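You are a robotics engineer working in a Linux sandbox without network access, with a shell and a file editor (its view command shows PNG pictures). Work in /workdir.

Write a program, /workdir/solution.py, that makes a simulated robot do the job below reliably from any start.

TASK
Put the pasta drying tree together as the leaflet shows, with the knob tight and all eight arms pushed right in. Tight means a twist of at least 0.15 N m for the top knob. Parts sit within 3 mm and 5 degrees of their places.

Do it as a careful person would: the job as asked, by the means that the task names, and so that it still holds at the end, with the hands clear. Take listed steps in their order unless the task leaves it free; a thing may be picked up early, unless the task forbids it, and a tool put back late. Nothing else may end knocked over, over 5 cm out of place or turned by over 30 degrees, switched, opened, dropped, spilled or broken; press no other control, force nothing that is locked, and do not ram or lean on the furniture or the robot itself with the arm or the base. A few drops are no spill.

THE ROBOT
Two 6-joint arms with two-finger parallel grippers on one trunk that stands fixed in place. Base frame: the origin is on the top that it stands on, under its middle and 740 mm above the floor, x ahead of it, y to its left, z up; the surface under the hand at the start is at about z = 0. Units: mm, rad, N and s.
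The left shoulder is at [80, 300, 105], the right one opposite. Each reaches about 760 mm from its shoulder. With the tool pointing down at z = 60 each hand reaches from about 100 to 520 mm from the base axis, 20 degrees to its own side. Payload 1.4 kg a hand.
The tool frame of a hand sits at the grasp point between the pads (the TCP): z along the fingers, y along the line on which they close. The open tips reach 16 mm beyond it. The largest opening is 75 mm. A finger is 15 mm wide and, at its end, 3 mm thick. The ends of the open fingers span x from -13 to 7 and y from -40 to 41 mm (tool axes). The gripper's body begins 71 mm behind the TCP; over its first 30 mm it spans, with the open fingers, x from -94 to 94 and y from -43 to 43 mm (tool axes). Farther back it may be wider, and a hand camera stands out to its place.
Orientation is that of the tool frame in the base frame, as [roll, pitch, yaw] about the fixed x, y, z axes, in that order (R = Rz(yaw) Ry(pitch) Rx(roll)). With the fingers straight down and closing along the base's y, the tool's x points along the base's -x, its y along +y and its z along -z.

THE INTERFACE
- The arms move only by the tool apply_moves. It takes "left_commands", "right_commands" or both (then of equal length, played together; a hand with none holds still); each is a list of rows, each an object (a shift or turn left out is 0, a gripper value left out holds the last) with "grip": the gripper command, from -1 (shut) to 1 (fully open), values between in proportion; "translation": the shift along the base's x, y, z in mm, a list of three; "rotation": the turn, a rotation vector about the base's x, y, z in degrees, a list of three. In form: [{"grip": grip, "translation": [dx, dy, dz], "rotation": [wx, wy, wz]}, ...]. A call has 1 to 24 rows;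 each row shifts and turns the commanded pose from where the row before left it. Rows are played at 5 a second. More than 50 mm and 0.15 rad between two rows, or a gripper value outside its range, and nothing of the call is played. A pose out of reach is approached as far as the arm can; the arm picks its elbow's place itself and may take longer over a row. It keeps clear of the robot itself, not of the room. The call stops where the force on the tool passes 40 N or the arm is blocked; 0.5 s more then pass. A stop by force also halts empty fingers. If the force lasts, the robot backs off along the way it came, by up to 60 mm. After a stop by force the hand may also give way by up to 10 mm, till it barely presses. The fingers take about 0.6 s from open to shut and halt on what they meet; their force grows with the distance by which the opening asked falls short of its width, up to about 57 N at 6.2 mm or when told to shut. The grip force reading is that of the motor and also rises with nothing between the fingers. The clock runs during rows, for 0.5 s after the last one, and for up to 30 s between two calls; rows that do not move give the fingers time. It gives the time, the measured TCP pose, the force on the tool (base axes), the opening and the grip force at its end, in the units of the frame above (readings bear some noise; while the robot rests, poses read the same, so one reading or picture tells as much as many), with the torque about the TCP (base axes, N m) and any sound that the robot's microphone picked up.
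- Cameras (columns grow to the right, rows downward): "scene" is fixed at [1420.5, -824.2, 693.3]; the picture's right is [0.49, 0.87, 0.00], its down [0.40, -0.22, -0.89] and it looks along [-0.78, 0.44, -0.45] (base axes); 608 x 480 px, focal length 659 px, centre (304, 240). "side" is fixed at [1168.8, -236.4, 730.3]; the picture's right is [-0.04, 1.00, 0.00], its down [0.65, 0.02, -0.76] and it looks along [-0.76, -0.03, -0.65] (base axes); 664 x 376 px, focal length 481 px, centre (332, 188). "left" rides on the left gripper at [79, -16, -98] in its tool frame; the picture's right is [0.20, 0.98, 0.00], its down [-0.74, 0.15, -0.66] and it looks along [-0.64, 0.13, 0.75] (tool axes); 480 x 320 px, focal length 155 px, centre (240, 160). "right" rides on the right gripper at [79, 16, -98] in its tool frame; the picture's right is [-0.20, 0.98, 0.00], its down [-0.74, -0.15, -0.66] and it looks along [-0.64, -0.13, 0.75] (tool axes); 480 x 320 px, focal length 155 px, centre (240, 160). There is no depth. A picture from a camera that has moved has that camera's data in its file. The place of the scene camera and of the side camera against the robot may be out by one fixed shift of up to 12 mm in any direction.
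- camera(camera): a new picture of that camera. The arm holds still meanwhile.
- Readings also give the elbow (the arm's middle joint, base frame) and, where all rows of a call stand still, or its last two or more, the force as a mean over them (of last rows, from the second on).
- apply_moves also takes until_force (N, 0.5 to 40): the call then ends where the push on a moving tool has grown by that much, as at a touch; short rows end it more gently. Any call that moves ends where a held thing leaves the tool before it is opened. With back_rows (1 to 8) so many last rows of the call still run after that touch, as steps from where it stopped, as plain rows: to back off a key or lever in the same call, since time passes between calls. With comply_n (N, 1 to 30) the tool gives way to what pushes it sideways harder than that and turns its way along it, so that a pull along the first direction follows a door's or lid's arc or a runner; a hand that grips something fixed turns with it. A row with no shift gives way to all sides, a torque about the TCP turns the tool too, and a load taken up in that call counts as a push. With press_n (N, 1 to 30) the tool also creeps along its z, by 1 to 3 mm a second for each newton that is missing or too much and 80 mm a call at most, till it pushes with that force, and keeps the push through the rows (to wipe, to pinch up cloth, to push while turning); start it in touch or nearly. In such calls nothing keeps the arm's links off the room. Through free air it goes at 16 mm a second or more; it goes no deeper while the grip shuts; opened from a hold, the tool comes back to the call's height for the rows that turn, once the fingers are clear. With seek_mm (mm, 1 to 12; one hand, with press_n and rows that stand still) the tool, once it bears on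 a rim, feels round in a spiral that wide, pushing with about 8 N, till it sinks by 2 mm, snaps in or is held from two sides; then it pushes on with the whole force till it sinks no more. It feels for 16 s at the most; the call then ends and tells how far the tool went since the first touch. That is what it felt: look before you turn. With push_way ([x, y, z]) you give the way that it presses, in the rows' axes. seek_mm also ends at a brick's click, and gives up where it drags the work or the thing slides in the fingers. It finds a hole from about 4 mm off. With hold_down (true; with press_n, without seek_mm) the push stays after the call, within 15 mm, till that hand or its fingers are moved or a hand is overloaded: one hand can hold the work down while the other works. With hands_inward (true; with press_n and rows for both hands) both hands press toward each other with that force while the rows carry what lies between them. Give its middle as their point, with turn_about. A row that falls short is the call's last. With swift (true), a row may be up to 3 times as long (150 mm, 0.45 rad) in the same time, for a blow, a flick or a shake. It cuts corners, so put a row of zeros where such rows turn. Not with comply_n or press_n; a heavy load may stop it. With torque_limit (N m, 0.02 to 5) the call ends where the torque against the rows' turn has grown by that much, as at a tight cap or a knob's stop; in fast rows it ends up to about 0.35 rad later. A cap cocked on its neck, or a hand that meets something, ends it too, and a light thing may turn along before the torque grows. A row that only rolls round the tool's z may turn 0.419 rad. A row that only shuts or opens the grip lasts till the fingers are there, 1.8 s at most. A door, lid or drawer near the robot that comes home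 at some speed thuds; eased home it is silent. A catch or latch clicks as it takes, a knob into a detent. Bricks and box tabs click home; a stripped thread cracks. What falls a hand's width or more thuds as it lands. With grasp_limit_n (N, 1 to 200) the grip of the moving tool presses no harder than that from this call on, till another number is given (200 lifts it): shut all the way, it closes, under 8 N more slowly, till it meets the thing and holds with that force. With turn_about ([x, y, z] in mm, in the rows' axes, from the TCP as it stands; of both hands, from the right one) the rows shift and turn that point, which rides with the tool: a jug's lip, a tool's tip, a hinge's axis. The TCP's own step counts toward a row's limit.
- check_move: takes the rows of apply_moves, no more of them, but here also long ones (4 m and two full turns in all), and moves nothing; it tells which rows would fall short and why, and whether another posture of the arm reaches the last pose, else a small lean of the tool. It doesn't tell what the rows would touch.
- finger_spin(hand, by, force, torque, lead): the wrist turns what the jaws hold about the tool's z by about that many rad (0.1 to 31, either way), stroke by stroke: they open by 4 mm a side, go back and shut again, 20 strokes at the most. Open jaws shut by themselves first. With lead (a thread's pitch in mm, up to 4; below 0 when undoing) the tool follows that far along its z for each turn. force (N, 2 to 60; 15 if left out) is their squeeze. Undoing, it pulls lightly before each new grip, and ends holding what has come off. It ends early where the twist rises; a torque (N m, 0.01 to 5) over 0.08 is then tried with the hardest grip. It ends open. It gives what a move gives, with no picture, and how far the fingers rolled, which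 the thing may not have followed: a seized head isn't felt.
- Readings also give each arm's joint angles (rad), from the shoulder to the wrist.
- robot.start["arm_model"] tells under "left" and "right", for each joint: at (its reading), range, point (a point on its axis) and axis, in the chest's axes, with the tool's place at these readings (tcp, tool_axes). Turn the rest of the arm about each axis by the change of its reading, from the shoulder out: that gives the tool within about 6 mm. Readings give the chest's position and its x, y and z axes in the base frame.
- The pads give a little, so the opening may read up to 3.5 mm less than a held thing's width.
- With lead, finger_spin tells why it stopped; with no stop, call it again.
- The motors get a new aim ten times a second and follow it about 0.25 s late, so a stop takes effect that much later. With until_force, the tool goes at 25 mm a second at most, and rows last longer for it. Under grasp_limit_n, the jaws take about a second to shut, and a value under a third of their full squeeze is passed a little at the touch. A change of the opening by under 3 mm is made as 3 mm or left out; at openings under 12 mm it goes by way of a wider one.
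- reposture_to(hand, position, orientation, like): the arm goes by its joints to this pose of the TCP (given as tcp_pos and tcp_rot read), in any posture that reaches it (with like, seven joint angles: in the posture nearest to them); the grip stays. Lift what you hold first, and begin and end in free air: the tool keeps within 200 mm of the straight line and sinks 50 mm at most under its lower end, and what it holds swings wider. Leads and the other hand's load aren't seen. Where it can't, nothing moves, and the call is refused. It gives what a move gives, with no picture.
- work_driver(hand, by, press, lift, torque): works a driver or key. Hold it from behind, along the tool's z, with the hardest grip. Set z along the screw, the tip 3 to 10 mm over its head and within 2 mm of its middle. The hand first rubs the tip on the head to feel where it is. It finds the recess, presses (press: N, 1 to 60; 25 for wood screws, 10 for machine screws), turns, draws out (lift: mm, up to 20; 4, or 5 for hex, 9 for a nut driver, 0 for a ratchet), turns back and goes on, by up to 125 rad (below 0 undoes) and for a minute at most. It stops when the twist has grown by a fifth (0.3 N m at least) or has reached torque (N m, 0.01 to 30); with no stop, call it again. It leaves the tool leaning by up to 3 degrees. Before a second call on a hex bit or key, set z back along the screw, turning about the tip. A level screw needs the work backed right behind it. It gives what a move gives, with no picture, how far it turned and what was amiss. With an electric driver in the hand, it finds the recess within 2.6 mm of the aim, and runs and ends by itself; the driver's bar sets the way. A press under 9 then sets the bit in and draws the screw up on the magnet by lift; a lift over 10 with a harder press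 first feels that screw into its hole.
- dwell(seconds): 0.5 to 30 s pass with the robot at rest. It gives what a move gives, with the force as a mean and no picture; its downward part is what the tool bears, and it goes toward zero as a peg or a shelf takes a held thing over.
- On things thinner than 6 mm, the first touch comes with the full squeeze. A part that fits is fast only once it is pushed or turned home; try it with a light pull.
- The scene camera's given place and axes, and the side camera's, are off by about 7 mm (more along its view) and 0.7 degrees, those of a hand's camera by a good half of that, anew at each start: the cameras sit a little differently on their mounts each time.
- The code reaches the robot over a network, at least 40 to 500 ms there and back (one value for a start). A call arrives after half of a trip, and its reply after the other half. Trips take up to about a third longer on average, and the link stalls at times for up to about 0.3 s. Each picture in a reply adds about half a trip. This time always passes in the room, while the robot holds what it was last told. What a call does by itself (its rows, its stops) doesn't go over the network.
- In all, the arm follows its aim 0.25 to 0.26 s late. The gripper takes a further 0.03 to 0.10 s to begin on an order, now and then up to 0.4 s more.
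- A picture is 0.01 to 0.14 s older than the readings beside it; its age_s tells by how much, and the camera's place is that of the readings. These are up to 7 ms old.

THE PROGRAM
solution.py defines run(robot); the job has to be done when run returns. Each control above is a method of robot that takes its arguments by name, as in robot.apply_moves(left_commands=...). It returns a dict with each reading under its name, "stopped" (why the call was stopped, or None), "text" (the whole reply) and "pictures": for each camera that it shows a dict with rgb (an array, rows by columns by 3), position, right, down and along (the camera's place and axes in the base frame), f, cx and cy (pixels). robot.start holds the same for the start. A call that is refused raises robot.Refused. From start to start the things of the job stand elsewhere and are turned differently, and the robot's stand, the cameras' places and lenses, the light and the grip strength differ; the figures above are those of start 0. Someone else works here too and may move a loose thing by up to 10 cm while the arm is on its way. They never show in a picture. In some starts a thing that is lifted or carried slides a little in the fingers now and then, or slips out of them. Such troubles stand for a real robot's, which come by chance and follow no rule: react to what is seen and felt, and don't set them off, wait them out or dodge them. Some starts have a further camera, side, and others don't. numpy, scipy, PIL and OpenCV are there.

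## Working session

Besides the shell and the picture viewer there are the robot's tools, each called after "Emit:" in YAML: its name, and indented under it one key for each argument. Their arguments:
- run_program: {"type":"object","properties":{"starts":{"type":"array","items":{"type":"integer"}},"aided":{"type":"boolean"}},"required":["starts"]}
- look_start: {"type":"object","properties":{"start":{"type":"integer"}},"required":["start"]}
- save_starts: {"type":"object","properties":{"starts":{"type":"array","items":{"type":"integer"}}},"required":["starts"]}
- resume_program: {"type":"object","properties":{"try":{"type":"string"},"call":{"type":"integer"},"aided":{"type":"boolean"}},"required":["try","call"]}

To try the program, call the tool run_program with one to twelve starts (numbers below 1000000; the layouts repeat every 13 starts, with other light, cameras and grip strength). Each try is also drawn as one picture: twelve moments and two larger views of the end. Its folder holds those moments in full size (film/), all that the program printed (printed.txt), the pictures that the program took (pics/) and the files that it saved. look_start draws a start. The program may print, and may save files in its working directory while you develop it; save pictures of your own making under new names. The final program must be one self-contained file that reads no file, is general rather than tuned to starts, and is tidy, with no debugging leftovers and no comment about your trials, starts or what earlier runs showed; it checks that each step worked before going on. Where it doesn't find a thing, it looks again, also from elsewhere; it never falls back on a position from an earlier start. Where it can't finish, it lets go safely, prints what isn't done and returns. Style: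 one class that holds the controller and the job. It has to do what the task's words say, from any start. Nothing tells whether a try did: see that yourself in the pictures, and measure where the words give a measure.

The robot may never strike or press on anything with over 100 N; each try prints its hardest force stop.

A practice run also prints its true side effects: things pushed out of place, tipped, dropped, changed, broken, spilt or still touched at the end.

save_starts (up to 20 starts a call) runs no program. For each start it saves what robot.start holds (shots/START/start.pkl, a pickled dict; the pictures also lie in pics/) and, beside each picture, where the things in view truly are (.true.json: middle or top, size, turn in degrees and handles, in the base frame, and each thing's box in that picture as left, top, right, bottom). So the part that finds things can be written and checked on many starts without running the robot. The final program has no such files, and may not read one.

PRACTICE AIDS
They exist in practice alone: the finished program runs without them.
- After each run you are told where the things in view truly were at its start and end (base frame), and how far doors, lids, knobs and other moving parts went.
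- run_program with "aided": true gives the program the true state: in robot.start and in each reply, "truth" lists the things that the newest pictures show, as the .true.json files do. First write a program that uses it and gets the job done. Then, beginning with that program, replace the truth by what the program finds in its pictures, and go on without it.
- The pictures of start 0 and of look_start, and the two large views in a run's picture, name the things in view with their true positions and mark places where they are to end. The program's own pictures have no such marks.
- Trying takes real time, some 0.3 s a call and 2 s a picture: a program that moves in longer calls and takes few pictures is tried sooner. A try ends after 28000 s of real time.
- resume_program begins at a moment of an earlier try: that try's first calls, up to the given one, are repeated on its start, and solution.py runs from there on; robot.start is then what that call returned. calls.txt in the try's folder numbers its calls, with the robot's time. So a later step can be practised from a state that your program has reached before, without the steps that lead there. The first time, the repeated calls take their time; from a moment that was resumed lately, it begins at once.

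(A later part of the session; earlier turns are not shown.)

```bash
cd /workdir && cat src/kin.py src/shapes.py
```

```text
"""Puts a pasta drying tree together with two arms.

A Kalman filter holds the places of all parts together with the errors of the arms and cameras, and
is corrected by matching the parts' edges in every picture. Grasps, viewpoints and paths are chosen
by trying many of them against a model of the room. Lengths are in mm, angles in rad, forces in N.
"""
import re
from functools import lru_cache

import cv2
import numpy as np
from scipy import ndimage
from scipy.sparse.csgraph import dijkstra
from scipy.spatial import ConvexHull
from scipy.spatial.transform import Rotation

EX, EY, EZ = np.eye(3)
DEG = np.pi / 180
HANDS = ('left', 'right')
OTHER = {'left': 'right', 'right': 'left'}


# ---------------------------------------------------------------- poses (4 x 4, alone or in stacks)

def norm(v):
    return np.linalg.norm(v, axis=-1)


def unit(v):
    v = np.asarray(v, float)
    return v / (norm(v)[..., None] + 1e-12)


def wrap(a, period=2 * np.pi):
    return (a + period / 2) % period - period / 2


def pose(R=np.eye(3), p=(0, 0, 0)):
    R, p = np.asarray(R), np.asarray(p)
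    T = np.zeros(np.broadcast_shapes(R.shape[:-2], p.shape[:-1]) + (4, 4))
    T[..., :3, :3], T[..., :3, 3], T[..., 3, 3] = R, p, 1
    return T


def shift(x=0.0, y=0.0, z=0.0):
    return pose(p=np.stack(np.broadcast_arrays(x, y, z), -1))


def plane_turn(i, j, angle):
    T = np.tile(np.eye(4), np.shape(angle) + (1, 1))
    T[..., i, i] = T[..., j, j] = np.cos(angle)
    T[..., j, i], T[..., i, j] = np.sin(angle), -np.sin(angle)
    return T


def rx(angle):
    return plane_turn(1, 2, angle)


def ry(angle):
    return plane_turn(2, 0, angle)


def rz(angle):
    return plane_turn(0, 1, angle)


def inv(T):
    R = np.swapaxes(T[..., :3, :3], -1, -2)
    return pose(R, -(R @ T[..., :3, 3:])[..., 0])


def apply(T, points):
    return np.asarray(points, float) @ T[:3, :3].T + T[:3, 3]


def rotvec(T):
    return Rotation.from_matrix(T[..., :3, :3]).as_rotvec()


def twist(x):
    """The pose of a small move: a shift and a rotation vector."""
    return pose(Rotation.from_rotvec(x[..., 3:]).as_matrix(), x[..., :3])


def untwist(T):
    return np.concatenate([T[..., :3, 3], rotvec(T)], -1)


def adjoint(T):
    """Takes a small move from T's own frame to the outer one."""
    A = np.zeros((6, 6))
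    A[:3, :3] = A[3:, 3:] = T[:3, :3]
    A[:3, 3:] = np.cross(T[:3, 3], T[:3, :3].T).T
    return A


def moved(T, by):
    """T shifted along the outer axes."""
    return pose(T[..., :3, :3], T[..., :3, 3] + by)


def yaw_of(T):
    return np.arctan2(T[..., 1, 0] - T[..., 0, 1], T[..., 0, 0] + T[..., 1, 1])


def blend(A, B, share):
    """The poses these shares of the way from A to B."""
    return A @ twist(np.multiply.outer(share, untwist(inv(A) @ B)))


def gap(A, B):
    """Distance and angle between poses."""
    c = (np.sum(A[..., :3, :3] * B[..., :3, :3], (-1, -2)) - 1) / 2
    return norm(A[..., :3, 3] - B[..., :3, 3]), np.arccos(np.clip(c, -1, 1))


def grid(*values):
    """All combinations of the values, as one flat array for each."""
    return [g.ravel() for g in np.meshgrid(*values, indexing='ij')]


def circle(n):
    return np.arange(n) * 2 * np.pi / n


# ---------------------------------------------------------------- the arms

# Joints: azimuth, shoulder, elbow, wrist pitch, wrist yaw, roll.
BASE = {'left': np.array([60.0, 300.0, 0.0]), 'right': np.array([60.0, -300.0, 0.0])}
LINKS = np.array([(0, 0, 0), (20, 0, 105), (0, 0, 264), (-60, 0, 245), (0, 0, 74), (0, 0, 0)], float)
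AXES = (2, 1, 1, 1, 0, 2)
TOOL = np.array([44.0, 0.0, 166.3])
Q_LOW = np.array([-2.58, -1.0, 0.30, -1.535, -1.53, -2.059])
Q_HIGH = np.array([2.58, 2.05, 3.05, 1.535, 1.53, 2.059])
STIFFNESS = 1000 * np.array([80, 80, 80, 10, 10, 10.0])
MASSES = ((1, 1.4, (0, 0, 132)), (2, 1.0, (-30, 0, 122)), (3, 0.45, (0, 0, 37)), (4, 0.4, (0, 0, 0)),
          (5, 0.7, (9, 0, 71)))


def chain(hand, q, links=LINKS):
    """The frames of the six joints, and of the tool."""
    q = np.asarray(q)
    frames = [pose(p=BASE[hand])]
    for i, axis in enumerate(AXES):
        step = (rx, ry, rz)[axis](q[..., i])
        step[..., :3, 3] = links[i]
        frames.append(frames[-1] @ step)
    return frames[1:] + [frames[-1] @ pose(p=TOOL)]


def fk(hand, q):
    return chain(hand, q)[-1]


def ik(hand, T):
    """Joint angles for tool poses. Limits aren't applied; too far a pose gives a straight elbow."""
    R = T[..., :3, :3]
    wrist = T[..., :3, 3] - R @ TOOL - BASE[hand]
    azimuth = np.arctan2(wrist[..., 1], wrist[..., 0])
    L = rz(-azimuth)[..., :3, :3] @ R
    pitch = np.arctan2(L[..., 0, 2], L[..., 2, 2]) % (2 * np.pi)
    r = norm(wrist[..., :2]) - LINKS[1, 0] - LINKS[4, 2] * np.sin(pitch)
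    z = wrist[..., 2] - LINKS[1, 2] - LINKS[4, 2] * np.cos(pitch)
    upper, fore = norm(LINKS[2:4])
    bend = np.arccos(np.clip((r * r + z * z - upper ** 2 - fore ** 2) / (2 * upper * fore), -1, 1))
    shoulder = np.arctan2(r, z) - np.arctan2(fore * np.sin(bend), upper + fore * np.cos(bend))
    elbow = bend - np.arctan2(LINKS[3, 0], LINKS[3, 2])
    return np.stack([azimuth, shoulder, elbow, wrap(pitch - shoulder - elbow),
                     np.arcsin(np.clip(-L[..., 1, 2], -1, 1)), np.arctan2(L[..., 1, 0], L[..., 1, 1])], -1)


def leeway(q):
    """How far the joints are from their nearest limit."""
    return np.minimum(q - Q_LOW, Q_HIGH - q).min(-1)


def screws(frames):
    """The small move, in the base frame, that each joint makes per rad."""
    axes = np.array([F[:3, a] for F, a in zip(frames, AXES)])
    return np.vstack([np.cross([F[:3, 3] for F in frames[:6]], axes).T, axes.T])


def torques(frames, point, force, joints=6):
    """What a force at a point asks of the joints, in N mm."""
    return np.r_[force, np.cross(point, force)] @ screws(frames) * (np.arange(6) < joints)


def weight_torques(frames):
    return sum(torques(frames, apply(frames[i], at), -9.81 * mass * EZ, i + 1) for i, mass, at in MASSES)


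def read_pose(reply, hand):
    return pose(Rotation.from_euler('xyz', reply[hand + '_tcp_rot']).as_matrix(), reply[hand + '_tcp_pos'])


# The arm as balls (x, y, z, radius), for a finger and by the frame that carries them.
FINGER_BALLS = np.array([(x, r, z, r) for z, r, xs in (
    (14.5, 1.6, (-5, 0.5, 5.5)), (6, 2.2, (-13, -4, 5)), (-4, 3, (-21, -8, 4)), (-15, 4.2, (-31, -14, 3)),
    (-27, 6.5, (-38, -19, 1)), (-40, 9, (-49, -25, -2)), (-56, 12, (-60, -32, -5))) for x in xs])
HAND_BALLS = np.array([(x, y, -82, 15) for x in (-78, -44, -14) for y in (-35, -12, 12, 35)]
                      + [(-44, 0, z, 33) for z in (-105, -135, -165)]
                      + [(5, 4, -140, 12), (27, 8, -132, 12), (48, 12, -124, 12), (66, 15, -116, 12),
                         (85, 18, -106, 20)], float)
LINK_BALLS = {1: np.array([(0, 0, z, 48) for z in (20, 80, 140, 200, 264)], float),
              2: np.array([(-60, 0, z, 42) for z in (10, 60, 110, 160, 205, 245)], float),
              3: np.array([(0, 0, 35, 40), (-35, 0, 74, 38), (-72, 0, 74, 38)], float)}


def carry(T, balls):
    """Where balls are that these poses carry."""
    return balls[:, :3] @ np.swapaxes(T[..., :3, :3], -1, -2) + T[..., None, :3, 3]


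def hand_balls(hand, opening):
    finger = FINGER_BALLS + [0, opening / 2, 0, 0]
    return np.vstack([finger, finger * [1, -1, 1, 1], HAND_BALLS * [1, 1 if hand == 'right' else -1, 1, 1]])


def to_segment(points, a, b):
    """Distance from points (stack, n, 3) to segments (stack, 3)."""
    run, offset = (b - a)[..., None, :], points - a[..., None, :]
    share = np.clip(np.sum(offset * run, -1) / np.sum(run * run, -1), 0, 1)
    return norm(offset - share[..., None] * run)


# ---------------------------------------------------------------- models of the parts

class Shape:
    """A thing's model in its own frame: edges to match, solids that hide, boxes and balls that collide."""

    STEP = 2.0

    def __init__(self, colour, weight=0.0, symmetries=np.eye(4)[None]):
        self.colour, self.weight, self.symmetries = colour, weight, symmetries
        self.solids, self.cones, self.edges, self.boxes, self.balls = [], [], [], [], []
        self.rests, self.grasps, self.creases = [], [], True

    def solid(self, lo, hi, cuts=()):
        """A box, cut by further planes (normal, offset)."""
        planes = [(*n, d) for n, d in zip(np.vstack([np.eye(3), -np.eye(3)]), [*hi, *(-np.array(lo, float))])]
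        self.solids.append(np.array(planes + [(*unit(n), d / norm(n)) for n, d in cuts]))

    def block(self, lo, hi):
        """A box that collides, filled with balls for when it is carried."""
        lo, hi = np.array(lo, float), np.array(hi, float)
        self.boxes.append([(lo + hi) / 2, (hi - lo) / 2])
        r = min(hi - lo) / 2
        counts = np.ceil((hi - lo - 2 * r) / (1.5 * r)).astype(int) + 1
        self.balls += [(*p, r) for p in zip(*grid(*[np.linspace(a + r, b - r, n) for a, b, n in zip(lo, hi, counts)]))]

    def edge(self, a, b, n1, n2):
        a, b = np.array(a, float), np.array(b, float)
        n = max(1, int(norm(b - a) / self.STEP + 0.37))
        self.edges += [[a + s * (b - a), (b - a) / n, unit(n1), unit(n2)] for s in (np.arange(n) + 0.5) / n]

    def square(self, T, half, hole=False):
        """The rim of a square face, or of a square hole, that looks along T's z axis."""
        for side in T @ rz(circle(4)):
            self.edge(*apply(side, [(half, -half, 0), (half, half, 0)]), T[:3, 2], side[:3, 0] * (-1 if hole else 1))

    def bar(self, half, z0, z1, ends=(True, True)):
        """A square bar along z."""
        self.solid((-half, -half, z0), (half, half, z1))
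        self.block((-half, -half, z0), (half, half, z1))
        for T in rz(circle(4)):
            self.edge(*apply(T, [(half, half, z0), (half, half, z1)]), T[:3, 0], T[:3, 1])
        for end, T in zip(ends, (shift(z=z0) @ rx(np.pi), shift(z=z1))):
            if end:
                self.square(T, half)

    def rim(self, T, radius, n1, n2):
        """A circle about T's z axis; the normals beside it are given as (outward, along z)."""
        n = int(2 * np.pi * radius / self.STEP) // 4 * 4 + 4
        for R in (T @ rz(circle(n)))[:, :3, :3]:
            self.edges.append([T[:3, 3] + radius * R[:, 0], R[:, 1] * 2 * np.pi * radius / n,
                               R @ unit([n1[0], 0, n1[1]]), R @ unit([n2[0], 0, n2[1]])])

    def turned(self, profile):
        """A turned body, given by (radius, z) from bottom to top."""
        steps = list(zip(profile, profile[1:]))
        normals = [(0, -1)] + [(b[1] - a[1], a[0] - b[0]) for a, b in steps] + [(0, 1)]
        for (r, z), n1, n2 in zip(profile, normals, normals[1:]):
            self.rim(shift(z=z), r, n1, n2)
        for (r0, z0), (r1, z1) in steps:
            self.cones.append((r0, z0, r1, z1))
            slope, r = (r0 - r1) / (z1 - z0), max(r0, r1)
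            self.solid((-r, -r, z0), (r, r, z1),
                       [((np.cos(a), np.sin(a), slope), 0.97 * r0 + slope * z0) for a in circle(10)])
        r = max(r for r, _ in profile)
        self.block((-r, -r, profile[0][1]), (r, r, profile[-1][1]))

    def pinch(self, width, places, frame=np.eye(4), cost=0.0):
        """Grasps that close along the frame's y axis, coming from all round it. A place is (point, cost)."""
        for point, extra in places:
            for angle, depth in zip(*grid(circle(36), (5, 0, -4, -8))):
                T = pose(p=point) @ frame @ ry(angle) @ shift(z=depth)
                self.grasps.append((T, width, cost + extra + max(0, -depth) ** 2 / 40))

    def finish(self):
        self.edges = np.reshape(self.edges, (-1, 4, 3))
        self.boxes, self.balls = np.reshape(self.boxes, (-1, 2, 3)), np.reshape(self.balls, (-1, 4))
        size = max(len(s) for s in self.solids)
        self.planes = np.array([np.vstack([s] + [s[:1]] * (size - len(s))) for s in self.solids])
        points = np.vstack([self.edges[:, 0], self.balls[:, :3]])
        self.middle = (points.min(0) + points.max(0)) / 2
        self.radius = norm(points - self.middle).max() + (10 if self.creases else 70)
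        self.grasps = [np.array(column) for column in zip(*self.grasps)]
        self.rests = [moved(T, -apply(T, self.middle) * [1, 1, 0] - apply(T, points)[:, 2].min() * EZ)
                      for T in self.rests]
        return self

    def contours(self, eye):
        """Edge points that face the eye: place, step along the edge, and the outward way (zero at a crease)."""
        P, D, N1, N2 = self.edges.transpose(1, 0, 2)
        view = unit(eye - P)
        f1, f2 = np.sum(N1 * view, 1), np.sum(N2 * view, 1)
        front, back = np.maximum(f1, f2), np.minimum(f1, f2)
        sharp = (np.sum(N1 * N2, 1) < 0.6) & self.creases
        keep = (front > 0) & ((back < 0) | (sharp & (back > 0.12)))
        found = [(P[keep], D[keep], ((N1 + N2) * (back < 0)[:, None])[keep])]
        for r0, z0, r1, z1 in self.cones:
            c = (r0 + (r1 - r0) / (z1 - z0) * (eye[2] - z0)) / max(norm(eye[:2]), 1e-6)
            if abs(c) < 1:
                n = max(1, int((z1 - z0) / self.STEP + 0.37))
                share = ((np.arange(n) + 0.5) / n)[:, None]
                for a in np.arctan2(eye[1], eye[0]) + np.arccos(c) * np.array([1, -1]):
                    out = np.array([np.cos(a), np.sin(a), 0])
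                    start, run = r0 * out + z0 * EZ, (r1 - r0) * out + (z1 - z0) * EZ
                    found.append((start + share * run, np.tile(run / n, (n, 1)), np.tile(out, (n, 1))))
        return [np.vstack(part) for part in zip(*found)]

    def hides(self, eye, points, grow=-0.3):
        """Which of the points lie behind or inside this shape, seen from the eye."""
        hidden = np.zeros(len(points), bool)
        near = to_segment(self.middle[None], eye[None], points)[:, 0] < self.radius + max(grow, 0)
        if near.any():
            normals = self.planes[..., :3]
            rate = np.tensordot(points[near] - eye, normals, (1, 2))
            t = (self.planes[..., 3] + grow - normals @ eye) / np.where(np.abs(rate) < 1e-9, 1e-9, rate)
            enter = np.where(rate < 0, t, 0).max(2).clip(0)
            leave = np.where(rate >= 0, t, 1).min(2).clip(None, 1)
            hidden[near] = (enter < leave).any(1)
        return hidden


SIDES = [np.eye(4), rx(np.pi / 2), rx(np.pi), rx(-np.pi / 2)]


def foot_shape(upper):
    s = Shape('pale', 1.3, rz(circle(2)))
    notch, flat, toe, hole = 20.5, 44, 16, 10.4
    z0, z1 = (15, 30) if upper else (0, 15)
    half = [(notch, 15), (notch, 0), (120, 0), (120, toe), (flat, 30)] if upper else \
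        [(120, 0), (120, toe), (flat, 30), (notch, 30), (notch, 15)]
    side = np.array(half + [(-x, z) for x, z in half[::-1]], float)
    runs = np.roll(side, -1, 0) - side
    normals = np.stack([runs[:, 1], 0 * runs[:, 0], -runs[:, 0]], 1)
    for i, (x, z) in enumerate(side):
        s.edge((x, -20, z), (x, 20, z), normals[i - 1], normals[i])
        for y in (-20, 20):
            s.edge((x, y, z), (x + runs[i, 0], y, z + runs[i, 1]), normals[i], (0, y, 0))
    s.square(shift(z=z1), hole, hole=True)
    s.square(shift(z=z0) @ rx(np.pi), hole, hole=True)
    slope = (30 - toe) / (120 - flat)
    for k in (1, -1):
        s.solid((-120, -20, 0), (120, 20, 30), [((-k, 0, 0), -notch), ((k * slope, 0, 1), 30 + slope * flat)])
        s.solid((-flat, -20, z0), (flat, 20, z1), [((-k, 0, 0), -hole)])
        s.solid((-flat, -20, z0), (flat, 20, z1), [((0, -k, 0), -hole)])
    s.block((-75, -20, 0), (75, 20, 30))
    s.block((-120, -20, 0), (120, 20, 24))
    s.pinch(40, [((x, 0, 16), abs(x) / 30) for x in (-62, -48, -36, 36, 48, 62)])
    s.rests = SIDES
    return s.finish()


def post_shape():
    s = Shape('pale', 1.0, rz(circle(4)))
    s.bar(10, 0, 28, (True, False))
    s.bar(14, 28, 208)
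    s.bar(6.9, 208, 290, (False, True))
    s.turned([(3, 290), (3, 300)])
    s.pinch(28, [((0, 0, z), abs(z - 130) / 40) for z in (80, 105, 130, 155, 180)])
    s.rests = SIDES[1:2]
    return s.finish()


def hub_shape(colour, turn):
    """A hub in the frame of its faces; its square hole is turned against them."""
    s = Shape(colour, 0.5, np.vstack([rz(circle(4)), shift(z=26) @ rx(np.pi) @ rz(circle(4))]))
    s.bar(29, 0, 26)
    s.solids.clear()
    for T in rz(circle(4)):
        s.solid((-29, -29, 0), (29, 29, 26), [(-(rz(turn) @ T)[:3, 0], -7.3)])
        s.rim(T @ shift(29, 0, 13) @ ry(np.pi / 2), 6.5, (0, 1), (-1, 0))
    s.square(shift(z=26) @ rz(turn), 7.3, hole=True)
    s.square(rx(np.pi) @ rz(turn), 7.3, hole=True)
    s.pinch(58, [((x, 0, 13), abs(x) / 20) for x in (-14, 0, 14)])
    s.pinch(26, [((-14, 0, 13), 1.0)], rx(np.pi / 2))
    s.rests = SIDES[:2]
    return s.finish()


def collar_shape():
    s = Shape('pale', 0.15, np.vstack([rz(circle(24)), shift(z=30) @ rx(np.pi) @ rz(circle(24))]))
    s.turned([(17.9, 0), (17.9, 30)])
    s.rim(shift(z=30), 10.2, (0, 1), (-1, 0))
    s.rim(shift(z=0), 10.2, (0, -1), (-1, 0))
    s.pinch(36, [((0, 0, 15), 0.0)])
    s.rests = SIDES[:2]
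    return s.finish()


def knob_shape():
    s = Shape('dark', 0.2, rz(circle(24)))
    s.turned([(13.7, 0), (13.7, 11.5), (16.8, 17), (16.8, 27), (9, 35)])
    s.pinch(34, [((0, 0, 22), 0.0)])
    s.rests = [np.eye(4), rx(np.pi), rx(np.pi / 2 - 0.18)]
    return s.finish()


def dowel_shape():
    s = Shape('pale', 0.12, np.vstack([rz(circle(24)), rx(np.pi) @ rz(circle(24))]))
    s.turned([(6, -85), (6, 85)])
    s.pinch(12, [((0, 0, z), 0.0) for z in (-25, 0, 25, 70)])
    s.rests = SIDES[1:2]
    return s.finish()


def rack_shape():
    """The rest that four dowels lie on, side by side along x."""
    s = Shape('pale')
    for lo, hi in (((-64, -56, 0), (64, -44, 17)), ((-64, 44, 0), (64, 56, 17)), ((-12, -44, 0), (12, 44, 5))):
        s.solid(lo, hi)
        s.block(lo, hi)
    return s.finish()


@lru_cache(maxsize=8)
def fingers_shape(opening):
    """Both fingers in the tool's frame. Only their silhouettes are matched."""
    s = Shape('robot')
    s.creases = False
    sections = ((-5.8, 8.1, 1.5, 14), (-27.3, 9.1, 6, -15.3), (-45.8, 10.4, 16.7, -44), (-62, 11, 24, -66))
    for side in (1, -1):
        ends = np.array([[(x0, 0, z), (x1, 0, z), (x1, y, z), (x0, y, z)] for x0, x1, y, z in sections])
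        ends = (ends + [0, opening / 2, 0]) * [1, side, 1]
        for a, b in zip(ends[:2], ends[1:]):
            faces = side * np.cross(np.roll(b, -1, 0) - b, a - b)
            for i in range(4):
                s.edge(a[i], b[i], faces[i - 1], faces[i])
        for a, b in ((ends[0] + 2 * EZ, ends[1]), (ends[1], ends[3])):
            s.solids.append(ConvexHull(np.vstack([a, b])).equations * [1, 1, 1, -1])
    s.solid((-85, -55, -100), (12, 55, -52))
    return s.finish()
```

```bash
cd /workdir && cat src/picture.py src/world.py
```

```text
# ---------------------------------------------------------------- pictures

def ramp(value, zero, one):
    return np.clip((value - zero) / (one - zero), 0, 1)


class Picture:
    """A camera picture with its pinhole model; the pose has x right, y down and z along the view."""

    WAYS = 8

    def __init__(self, shot):
        self.image = cv2.GaussianBlur(np.asarray(shot['rgb'], np.float32), (0, 0), 0.6)
        self.f = shot['f']
        self.centre = np.array([shot['cx'] - 0.5, shot['cy'] - 0.5])
        self.size = np.array(self.image.shape[1::-1])
        u, _, vt = np.linalg.svd(np.stack([shot['right'], shot['down'], shot['along']], 1))
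        self.pose = pose(u @ vt, shot['position'])
        red, green, blue = np.log(self.image + 4).transpose(2, 0, 1)
        self.tones = np.stack([red - green, blue - green, green], -1)
        across, down = (cv2.Sobel(self.image, cv2.CV_32F, i, 1 - i) / 8 for i in (1, 0))
        xx, xy, yy = (np.sum(a * b, 2) for a, b in ((across, across), (across, down), (down, down)))
        steps = [np.sqrt(np.abs(np.cos(a) ** 2 * xx + np.sin(2 * a) * xy + np.sin(a) ** 2 * yy), dtype=np.float32)
                 for a in circle(self.WAYS) / 2]
        self.edges = np.array([cv2.GaussianBlur(ramp(step - steps[i - self.WAYS // 2], 1.0, 9.0), (0, 0), 1.0)
                               for i, step in enumerate(steps)])
        self.colours = {}

    def classify(self, table):
        """Tells wood, table and robot apart, given the table's tones in this camera."""
        red, blue, light = (self.tones - np.float32(table)).transpose(2, 0, 1)
        wood = ramp(red - 0.7 * blue, 0.2, 0.34) * ramp(red, 0.1, 0.2)
        self.colours = {'wood': wood, 'pale': wood * ramp(light, -1.7, -1.2),
                        'dark': np.maximum(wood * ramp(light, 0.2, -0.1), ramp(light, -0.9, -1.3)),
                        'robot': ramp(light, 0.0, -0.4) * ramp(red, 0.42, 0.32),
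                        'table': ramp(np.hypot(red, 0.8 * blue), 0.11, 0.07) * ramp(light, -1.3, -1.0)}

    def project(self, points):
        return self.centre + self.f * points[..., :2] / np.maximum(points[..., 2:], 1e-3)

    def inside(self, pixels, border=2):
        return np.all((pixels >= border) & (pixels <= self.size - 1 - border), -1)

    def sample(self, image, pixels):
        pixels = np.ascontiguousarray(pixels, np.float32)
        return cv2.remap(image, pixels, None, cv2.INTER_LINEAR, borderMode=cv2.BORDER_REPLICATE)

    def on_plane(self, camera, height=0.0):
        """Where each pixel's ray meets a level plane; far away if it doesn't."""
        flat = (np.stack(np.meshgrid(*map(np.arange, self.size)), -1) - self.centre) / self.f
        rays = flat @ camera[:3, :2].T + camera[:3, 2]
        return camera[:2, 3] + rays[..., :2] * (camera[2, 3] - height) / np.maximum(-rays[..., 2:], 1e-3)


class Outline:
    """The edges that a shape shows in a picture, and their fit to that picture."""

    def __init__(self, picture, shape, X, hidden):
        """X is the shape's pose in the camera's frame; hidden tells which points there other things cover."""
        self.picture, self.shape = picture, shape
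        eye = inv(X)[:3, 3]
        P, D, out = shape.contours(eye)
        seen = apply(X, P)
        pixels = picture.project(seen)
        length = norm(picture.project(apply(X, P + D)) - pixels)
        keep = np.flatnonzero((seen[:, 2] > 20) & picture.inside(pixels, 4) & (length > 0.05))
        spacing = max(1.5, length[keep].sum() / 260)
        keep = keep[np.diff(np.cumsum(length[keep]) // spacing, prepend=-1) > 0]
        keep = keep[~shape.hides(eye, P[keep])]
        keep = keep[~hidden(seen[keep])]
        self.points, self.steps, self.outward = P[keep], D[keep], out[keep]
        self.lengths = np.maximum(length[keep], spacing)
        self.outer = self.outward.any(1)
        self.length = self.lengths.sum()

    def at(self, X):
        """Pixels, outward normals, and how the pixels follow a small move of the shape."""
        picture, seen = self.picture, apply(X, self.points)
        pixels = picture.project(seen)
        lens = np.concatenate([np.tile(picture.f * np.eye(2), (len(seen), 1, 1)),
                               (picture.centre - pixels)[..., None]], 2) @ X[:3, :3] / seen[:, 2, None, None]
        normals = unit(np.einsum('nij,nj->ni', lens, self.steps))[:, ::-1] * [1, -1]
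        normals[np.einsum('ni,nij,nj->n', normals, lens, self.outward) < 0] *= -1
        return pixels, normals, np.concatenate([lens, np.cross(self.points[:, None], lens)], 2)

    def spread(self, X, cov):
        """The ways in which the pose is unsure (columns, one sigma each), and the pixels that each amounts to."""
        _, normals, flow = self.at(X)
        rows = np.einsum('ni,nij->nj', normals, flow)
        root = np.linalg.cholesky(cov + 1e-12 * np.eye(6))
        sizes, ways = np.linalg.eigh(root.T @ rows.T @ rows @ root / len(rows))
        return root @ ways, np.sqrt(sizes.clip(0))

    def guesses(self, X, cov, rng):
        """The few poses within the uncertainty at which the outline lies best on edges."""
        ways, sizes = self.spread(X, cov)
        if sizes[-1] < 0.7:
            return [X]
        picture, some = self.picture, slice(None, None, 1 + len(self.points) // 70)
        pixels, normals, flow = (a[some] for a in self.at(X))
        draws = 1.3 * rng.standard_normal((int(min(9000, 3 * np.prod(1 + 3 * sizes))), 6)) * (sizes > 0.35)
        draws[0] = 0
        shifted = pixels + (draws @ (flow @ ways).reshape(-1, 6).T).reshape(len(draws), -1, 2)
        u, v = np.clip(np.rint(shifted).astype(np.int32), 0, picture.size - 1).transpose(2, 0, 1)
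        way = np.rint(np.arctan2(normals[:, 1], normals[:, 0]) / np.pi * picture.WAYS).astype(int) % picture.WAYS
        colour = picture.sample(picture.colours[self.shape.colour], shifted - 1.5 * normals * self.outer[some, None])
        score = np.mean((0.25 + picture.edges[way, v, u]) * colour, 1) - 0.004 * np.sum(draws ** 2, 1)
        found = []
        for _ in range(3):
            best = draws[score.argmax()]
            found.append(X @ twist(ways @ best))
            score[norm((draws - best) * sizes) < 2.5] = -1
            if score.max() < 0:
                break
        return found

    def offsets(self, pixels, normals, reach):
        """How far along its normal each point finds an edge, and how clear that edge is."""
        picture, along = self.picture, np.arange(-reach - 1, reach + 1.1, 0.5)
        profile = picture.sample(picture.image, pixels[:, None] + along[:, None] * normals[:, None])
        step = norm(profile[:, 2:] - profile[:, :-2])
        peaks = (step[:, 1:-1] >= step[:, :-2]) & (step[:, 1:-1] > step[:, 2:])
        score = np.minimum(step[:, 1:-1], 30) * peaks * np.exp(-0.5 * (along[2:-2] / reach) ** 2)
        i, j = np.arange(len(score)), score.argmax(1)
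        a, b, c = step[i, j], step[i, j + 1], step[i, j + 2]
        offset = along[j + 2] + np.clip(0.25 * (a - c) / np.minimum(a - 2 * b + c, -1e-6), -0.5, 0.5)
        inner = pixels + (offset - 1.5 * self.outer)[:, None] * normals
        colour = picture.sample(picture.colours[self.shape.colour], inner[None])[0]
        return offset, ramp(score[i, j], 4, 14) * ramp(colour, 0.1, 0.5)

    def refine(self, X, prior, cov, reaches):
        """Draws the pose onto the edges. Gives it, the share of edges found, and what they tell of prior's error."""
        stiffness = np.linalg.inv(cov + 1e-12 * np.eye(6))
        for reach in reaches:
            pixels, normals, flow = self.at(X)
            offset, clear = self.offsets(pixels, normals, reach)
            rows, so_far, x = np.einsum('ni,nij->nj', normals, flow), untwist(inv(prior) @ X), np.zeros(6)
            for _ in range(3):
                weight = clear * np.minimum(self.lengths, 3) / (1 + ((offset - rows @ x) * 2.5 / reach) ** 2) ** 2
                information, pull = rows.T @ (rows * weight[:, None]), rows.T @ (weight * offset)
                x = np.linalg.solve(information + stiffness, pull - stiffness @ so_far)
            X = X @ twist(x)
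        worth = self.lengths * np.where(self.outer, 1, 0.35)
        share = np.sum(worth * ramp(clear, 0, 0.5) * ramp(np.abs(offset - rows @ x), 1.2, 0.6)) / worth.sum()
        return X, share, information, information @ so_far + pull


def match(picture, shape, X, cov, hidden, rng, outline=None):
    """Fits a shape whose pose in the camera's frame is about X. Gives what refine gives and the edges' length."""
    outline = outline or Outline(picture, shape, X, hidden)
    if outline.length < 20:
        return None
    fits = [outline.refine(guess, X, cov, (3, 2)) for guess in outline.guesses(X, cov, rng)]
    best = max(fits, key=lambda fit: fit[1])[0]
    if gap(best, X)[0] > 0.7 or gap(best, X)[1] > DEG:
        outline = Outline(picture, shape, best, hidden)
    return (*outline.refine(best, X, cov, (2, 1.5, 1.5)), outline.length) if outline.length >= 20 else None


# ---------------------------------------------------------------- what is known of the world

def sigmas(shifts, degrees):
    return np.r_[np.broadcast_to(shifts, 3), np.broadcast_to(degrees, 3) * DEG]


class Body:
    """A part or a camera. Its pose is held relative to its parent: the table (None), a hand or another body."""

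    def __init__(self, name, shape, T, parent):
        self.name, self.shape, self.pose, self.parent = name, shape, T, parent
        self.state = None
        self.seen = self.missed = -1
        self.fitted = False


class World:
    """A Kalman filter over the errors of the arms, the cameras' mounts and the places of the parts."""

    # An arm's errors: its mount, and for each joint an offset, flex, play and an unforeseeable rest; link lengths.
    MOUNT, OFFSET, FLEX, PLAY, SLOP, LENGTHS = (slice(6 * i, 6 * i + 6) for i in range(6))
    SLOP_SIGMA = np.array([0.12, 0.08, 0.08, 0.12, 0.15, 0.2]) * DEG
    ARM_SIGMA = np.r_[sigmas(2.5, 0.25), np.array([1, 1.5, 1.5, 2, 2, 2]) * DEG, np.full(6, 1e-4 * DEG),
                      np.full(6, 0.15 * DEG), SLOP_SIGMA, np.full(6, 0.7)]

    def __init__(self, start, rng):
        self.rng = rng
        self.cov = np.diag(np.tile(self.ARM_SIGMA, 2) ** 2)
        stand = np.vstack([np.vstack([adjoint(pose(p=-BASE[hand])), np.zeros((30, 6))]) for hand in HANDS])
        self.cov += stand @ np.diag(sigmas(2, (0.8, 0.8, 0.1)) ** 2) @ stand.T
        self.errors = {hand: np.zeros(36) for hand in HANDS}
        self.joints = {hand: ik(hand, read_pose(start, hand)) for hand in HANDS}
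        self.opening = {hand: start[hand + '_gripper_width'] for hand in HANDS}
        self.bodies, self.parts, self.cameras, self.mounts = [], [], {}, {}
        self.table_tones, self.calibrations, self.looks = {}, dict.fromkeys(HANDS, 0), 0
        for name, shot in start['pictures'].items():
            T = Picture(shot).pose
            if name in HANDS:
                self.mounts[name] = inv(read_pose(start, name)) @ T
                self.cameras[name] = self.add(name, None, self.mounts[name], sigmas((2.7, 2.7, 4.5), 0.3), name)
            else:
                self.cameras[name] = self.add(name, None, T, sigmas((8, 8, 12), 0.6))

    def add(self, name, shape, T, sigma, parent=None):
        body = Body(name, shape, T, parent)
        body.state = slice(len(self.cov), len(self.cov) + 6)
        self.cov = np.pad(self.cov, (0, 6))
        self.loosen(body, sigma)
        self.bodies.append(body)
        if shape:
            self.parts.append(body)
        return body

    @staticmethod
    def arm_state(hand):
        return slice(0, 36) if hand == 'left' else slice(36, 72)

    def arm(self, hand, q):
        """The tool's true pose at these readings, and how it moves with each of the arm's errors."""
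        e, load = self.errors[hand], weight_torques(chain(hand, q))
        lean = np.tanh(load / 50)
        links = LINKS.copy()
        stretched = ((1, 0), (2, 0), (2, 2), (3, 0), (3, 2), (4, 2))
        links[tuple(zip(*stretched))] += e[self.LENGTHS]
        base = pose(p=BASE[hand])
        mount = base @ twist(e[self.MOUNT]) @ inv(base)
        bent = q + e[self.OFFSET] + e[self.FLEX] * load + e[self.PLAY] * lean + e[self.SLOP]
        frames = [mount @ F for F in chain(hand, bent, links)]
        turns = screws(frames)
        slides = np.array([np.r_[frames[i - 1][:3, axis], 0, 0, 0] for i, axis in stretched]).T
        return frames[-1], np.hstack([adjoint(mount @ base), turns, turns * load, turns * lean, turns, slides])

    def readings_for(self, hand, T):
        """The joint readings at which the tool truly has this pose."""
        q = wanted = ik(hand, T)
        for _ in range(3):
            q = q + wanted - ik(hand, self.arm(hand, q)[0])
        return q

    def place(self, thing):
        """The pose of a body or a hand in the base frame."""
        if thing is None:
            return np.eye(4)
        if thing in HANDS:
            return self.arm(thing, self.joints[thing])[0]
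        return self.place(thing.parent) @ thing.pose

    def sway(self, thing):
        """The small move, in the base frame, that each error in the state gives a body or a hand."""
        if isinstance(thing, Body):
            J = self.sway(thing.parent)
            J[:, thing.state] = adjoint(self.place(thing))
            return J
        J = np.zeros((6, len(self.cov)))
        if thing:
            J[:, self.arm_state(thing)] = self.arm(thing, self.joints[thing])[1]
        return J

    def relative(self, body, to):
        """How the errors move a body against another thing, in the body's own frame."""
        return adjoint(inv(self.place(body))) @ (self.sway(body) - self.sway(to))

    def doubt(self, body, to=None):
        H = self.relative(body, to)
        return H @ self.cov @ H.T

    def read(self, hand, q):
        """Takes new joint readings. The farther a joint has gone, the less is known of its slop."""
        change = np.abs(q - self.joints[hand])
        kept = np.exp(-change / 0.3 - 0.25 * np.tanh(change / (0.4 * DEG)))
        rows = np.arange(72)[self.arm_state(hand)][self.SLOP]
        self.errors[hand][self.SLOP] *= kept
        self.cov[rows] *= kept[:, None]
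        self.cov[:, rows] *= kept
        self.cov[rows, rows] += self.SLOP_SIGMA ** 2 * (1 - kept ** 2)
        self.joints[hand] = q

    def loosen(self, body, sigma, frame=None):
        """Allows for an unknown move of a body, in its own axes or about another frame."""
        A = np.eye(6) if frame is None else adjoint(inv(self.place(body)) @ frame)
        self.cov[body.state, body.state] += A @ np.diag(sigma ** 2) @ A.T

    def attach(self, body, parent):
        """Lets a body move with another parent from now on."""
        H = self.relative(body, parent)
        body.pose, body.parent = inv(self.place(parent)) @ self.place(body), parent
        self.cov[body.state] = H @ self.cov
        self.cov[:, body.state] = self.cov @ H.T

    def reset(self, body, parent, T, sigma):
        """Forgets where a body was and puts it at a pose relative to a parent."""
        body.pose, body.parent = T, parent
        self.cov[body.state] = 0
        self.cov[:, body.state] = 0
        self.loosen(body, sigma)

    def correct(self, H, information, pull):
        """A Kalman step for a measurement of H times the errors, in information form."""
        spread = self.cov @ H.T
        gain = spread @ np.linalg.inv(np.eye(len(H)) + information @ H @ spread)
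        step = gain @ pull
        self.cov -= gain @ information @ spread.T
        self.cov = (self.cov + self.cov.T) / 2
        for hand in HANDS:
            self.errors[hand] += step[self.arm_state(hand)]
        for body in self.bodies:
            body.pose = body.pose @ twist(step[body.state])

    def constrain(self, body, to, frame, wanted, sigma):
        """Takes it as known that a frame on a body has the wanted pose, in the axes with a finite sigma."""
        T = self.place(body) @ frame
        information = np.diag(1 / sigma ** 2)
        self.correct(adjoint(inv(frame)) @ self.relative(body, to), information, information @ untwist(inv(T) @ wanted))

    def arm_balls(self, hand):
        """The places and radii of the balls that make up an arm."""
        T = self.place(hand)
        frames = chain(hand, ik(hand, T))
        groups = [(T, hand_balls(hand, self.opening[hand]))] + [(frames[i], b) for i, b in LINK_BALLS.items()]
        return np.vstack([carry(F, b) for F, b in groups]), np.concatenate([b[:, 3] for _, b in groups])

    def screen(self, name, without=(), camera=None):
        """A test of which points in a camera's frame are hidden from it by the robot or by parts."""
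        arms = [hand for hand in HANDS if camera is None or hand != name]
        camera = self.place(self.cameras[name]) if camera is None else camera
        eye, fingers = camera[:3, 3], 2 * len(FINGER_BALLS)
        covers = [(part.shape, inv(self.place(part)), -0.3) for part in self.parts if part not in without]
        covers += [(fingers_shape(round(self.opening[hand], 1)),
                    self.cameras[hand].pose @ inv(camera) if hand == name else inv(self.place(hand)),
                    1.2 if hand == name else 2.5) for hand in HANDS if hand not in without]
        centres, radii = (np.concatenate([a[fingers:] for a in both]) for both in zip(*map(self.arm_balls, arms)))
        apart = norm(centres - eye) > radii + 25

        def hidden(points):
            points = apply(camera, points)
            mask = (to_segment(centres[apart], eye, points) < radii[apart]).any(1)
            for shape, back, grow in covers:
                mask[~mask] = shape.hides(apply(back, eye), apply(back, points[~mask]), grow)
            return mask
        return hidden

    def shows(self, hand, tool, points):
        """The share of the points that a hand's camera would have in view, or in front of it, from a tool pose."""
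        camera = tool @ self.cameras[hand].pose
        seen = apply(inv(camera), points)
        within = (np.abs(seen[:, 0]) < 1.35 * seen[:, 2]) & (np.abs(seen[:, 1]) < 0.93 * seen[:, 2])
        return np.mean(within & ~self.screen(hand, camera=camera)(seen - 24 * unit(seen)))

    def develop(self, name, shot):
        """Makes a picture ready for matching, and takes the arm's readings from it."""
        picture = Picture(shot)
        if name in HANDS:
            self.read(name, ik(name, picture.pose @ inv(self.mounts[name])))
        red, blue = picture.tones[..., 0], picture.tones[..., 1]
        near = norm(picture.on_plane(self.place(self.cameras[name])) - [120, -200]) < 380
        green = near & (red < -0.07) & (blue < -0.05) & (blue > -0.32) & (picture.tones[..., 2] > 4)
        count, tones = self.table_tones.get(name, (300, (-0.19, -0.17, 4.8)))
        if green.sum() > 0.7 * count:
            self.table_tones[name] = count, tones = max(count, green.sum()), np.median(picture.tones[green], 0)
        picture.classify(tones)
        self.looks += 1
        return picture

    def take(self, H, fit, X, floor):
        """Corrects the filter by a fit, allowing for errors that all its edges have in common."""
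        view = adjoint(inv(X))
        distance = norm(X[:3, 3])
        common = np.diag(floor ** 2) + view @ np.diag(sigmas((0, 0, 0.003 * distance), 0.04) ** 2) @ view.T
        soften = np.linalg.inv(np.eye(6) + fit[2] @ common)
        self.correct(H, soften @ fit[2], soften @ fit[3])

    def see_fingers(self, hand, picture):
        """Learns how a hand's camera sits from where it shows the fingers."""
        camera = self.cameras[hand]
        H, X = -adjoint(inv(self.place(hand))) @ (self.sway(camera) - self.sway(hand)), inv(camera.pose)
        fit = match(picture, fingers_shape(round(self.opening[hand], 1)), X, H @ self.cov @ H.T,
                    self.screen(hand, [hand]), self.rng)
        if fit and fit[1] > 0.7:
            self.take(H, fit, X, sigmas(1.2, 0.6))
            self.calibrations[hand] += 1

    def see_part(self, name, picture, part, slack=None):
        """Matches one part, if need be with added slack. True if found, False if missed, None if out of view."""
        camera = self.cameras[name]
        X, H = inv(self.place(camera)) @ self.place(part), self.relative(part, camera)
        cov = H @ self.cov @ H.T + (0 if slack is None else slack)
        fit = match(picture, part.shape, X, cov + np.diag(sigmas(0.2, 0.2) ** 2), self.screen(name, [part]), self.rng)
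        if not fit or (fit[1] < 0.6 and fit[4] < 45):
            return None
        if fit[1] < 0.6:
            part.missed = self.looks
            return False
        if slack is not None:
            self.cov[part.state, part.state] += slack
        self.take(H, fit, X, sigmas(0.15, 0.15))
        part.seen = self.looks
        return True

    def see(self, name, picture):
        """Corrects the filter by all that a picture shows, the clearest things first."""
        if name in HANDS and self.calibrations[name] < 3 and self.opening[name] > 70:
            self.see_fingers(name, picture)
        back = inv(self.place(self.cameras[name]))

        def rank(part):
            seen = apply(back @ self.place(part), part.shape.edges[::9, 0])
            shown = (seen[:, 2] > 20) & picture.inside(picture.project(seen))
            return np.sum(shown / np.maximum(norm(seen), 80) ** 2) * (0.1 if part.name == 'dowel' else 1)
        ranks = {part: rank(part) for part in self.parts}
        for part in sorted(self.parts, key=ranks.get, reverse=True):
            if ranks[part] > 0:
                self.see_part(name, picture, part)
```

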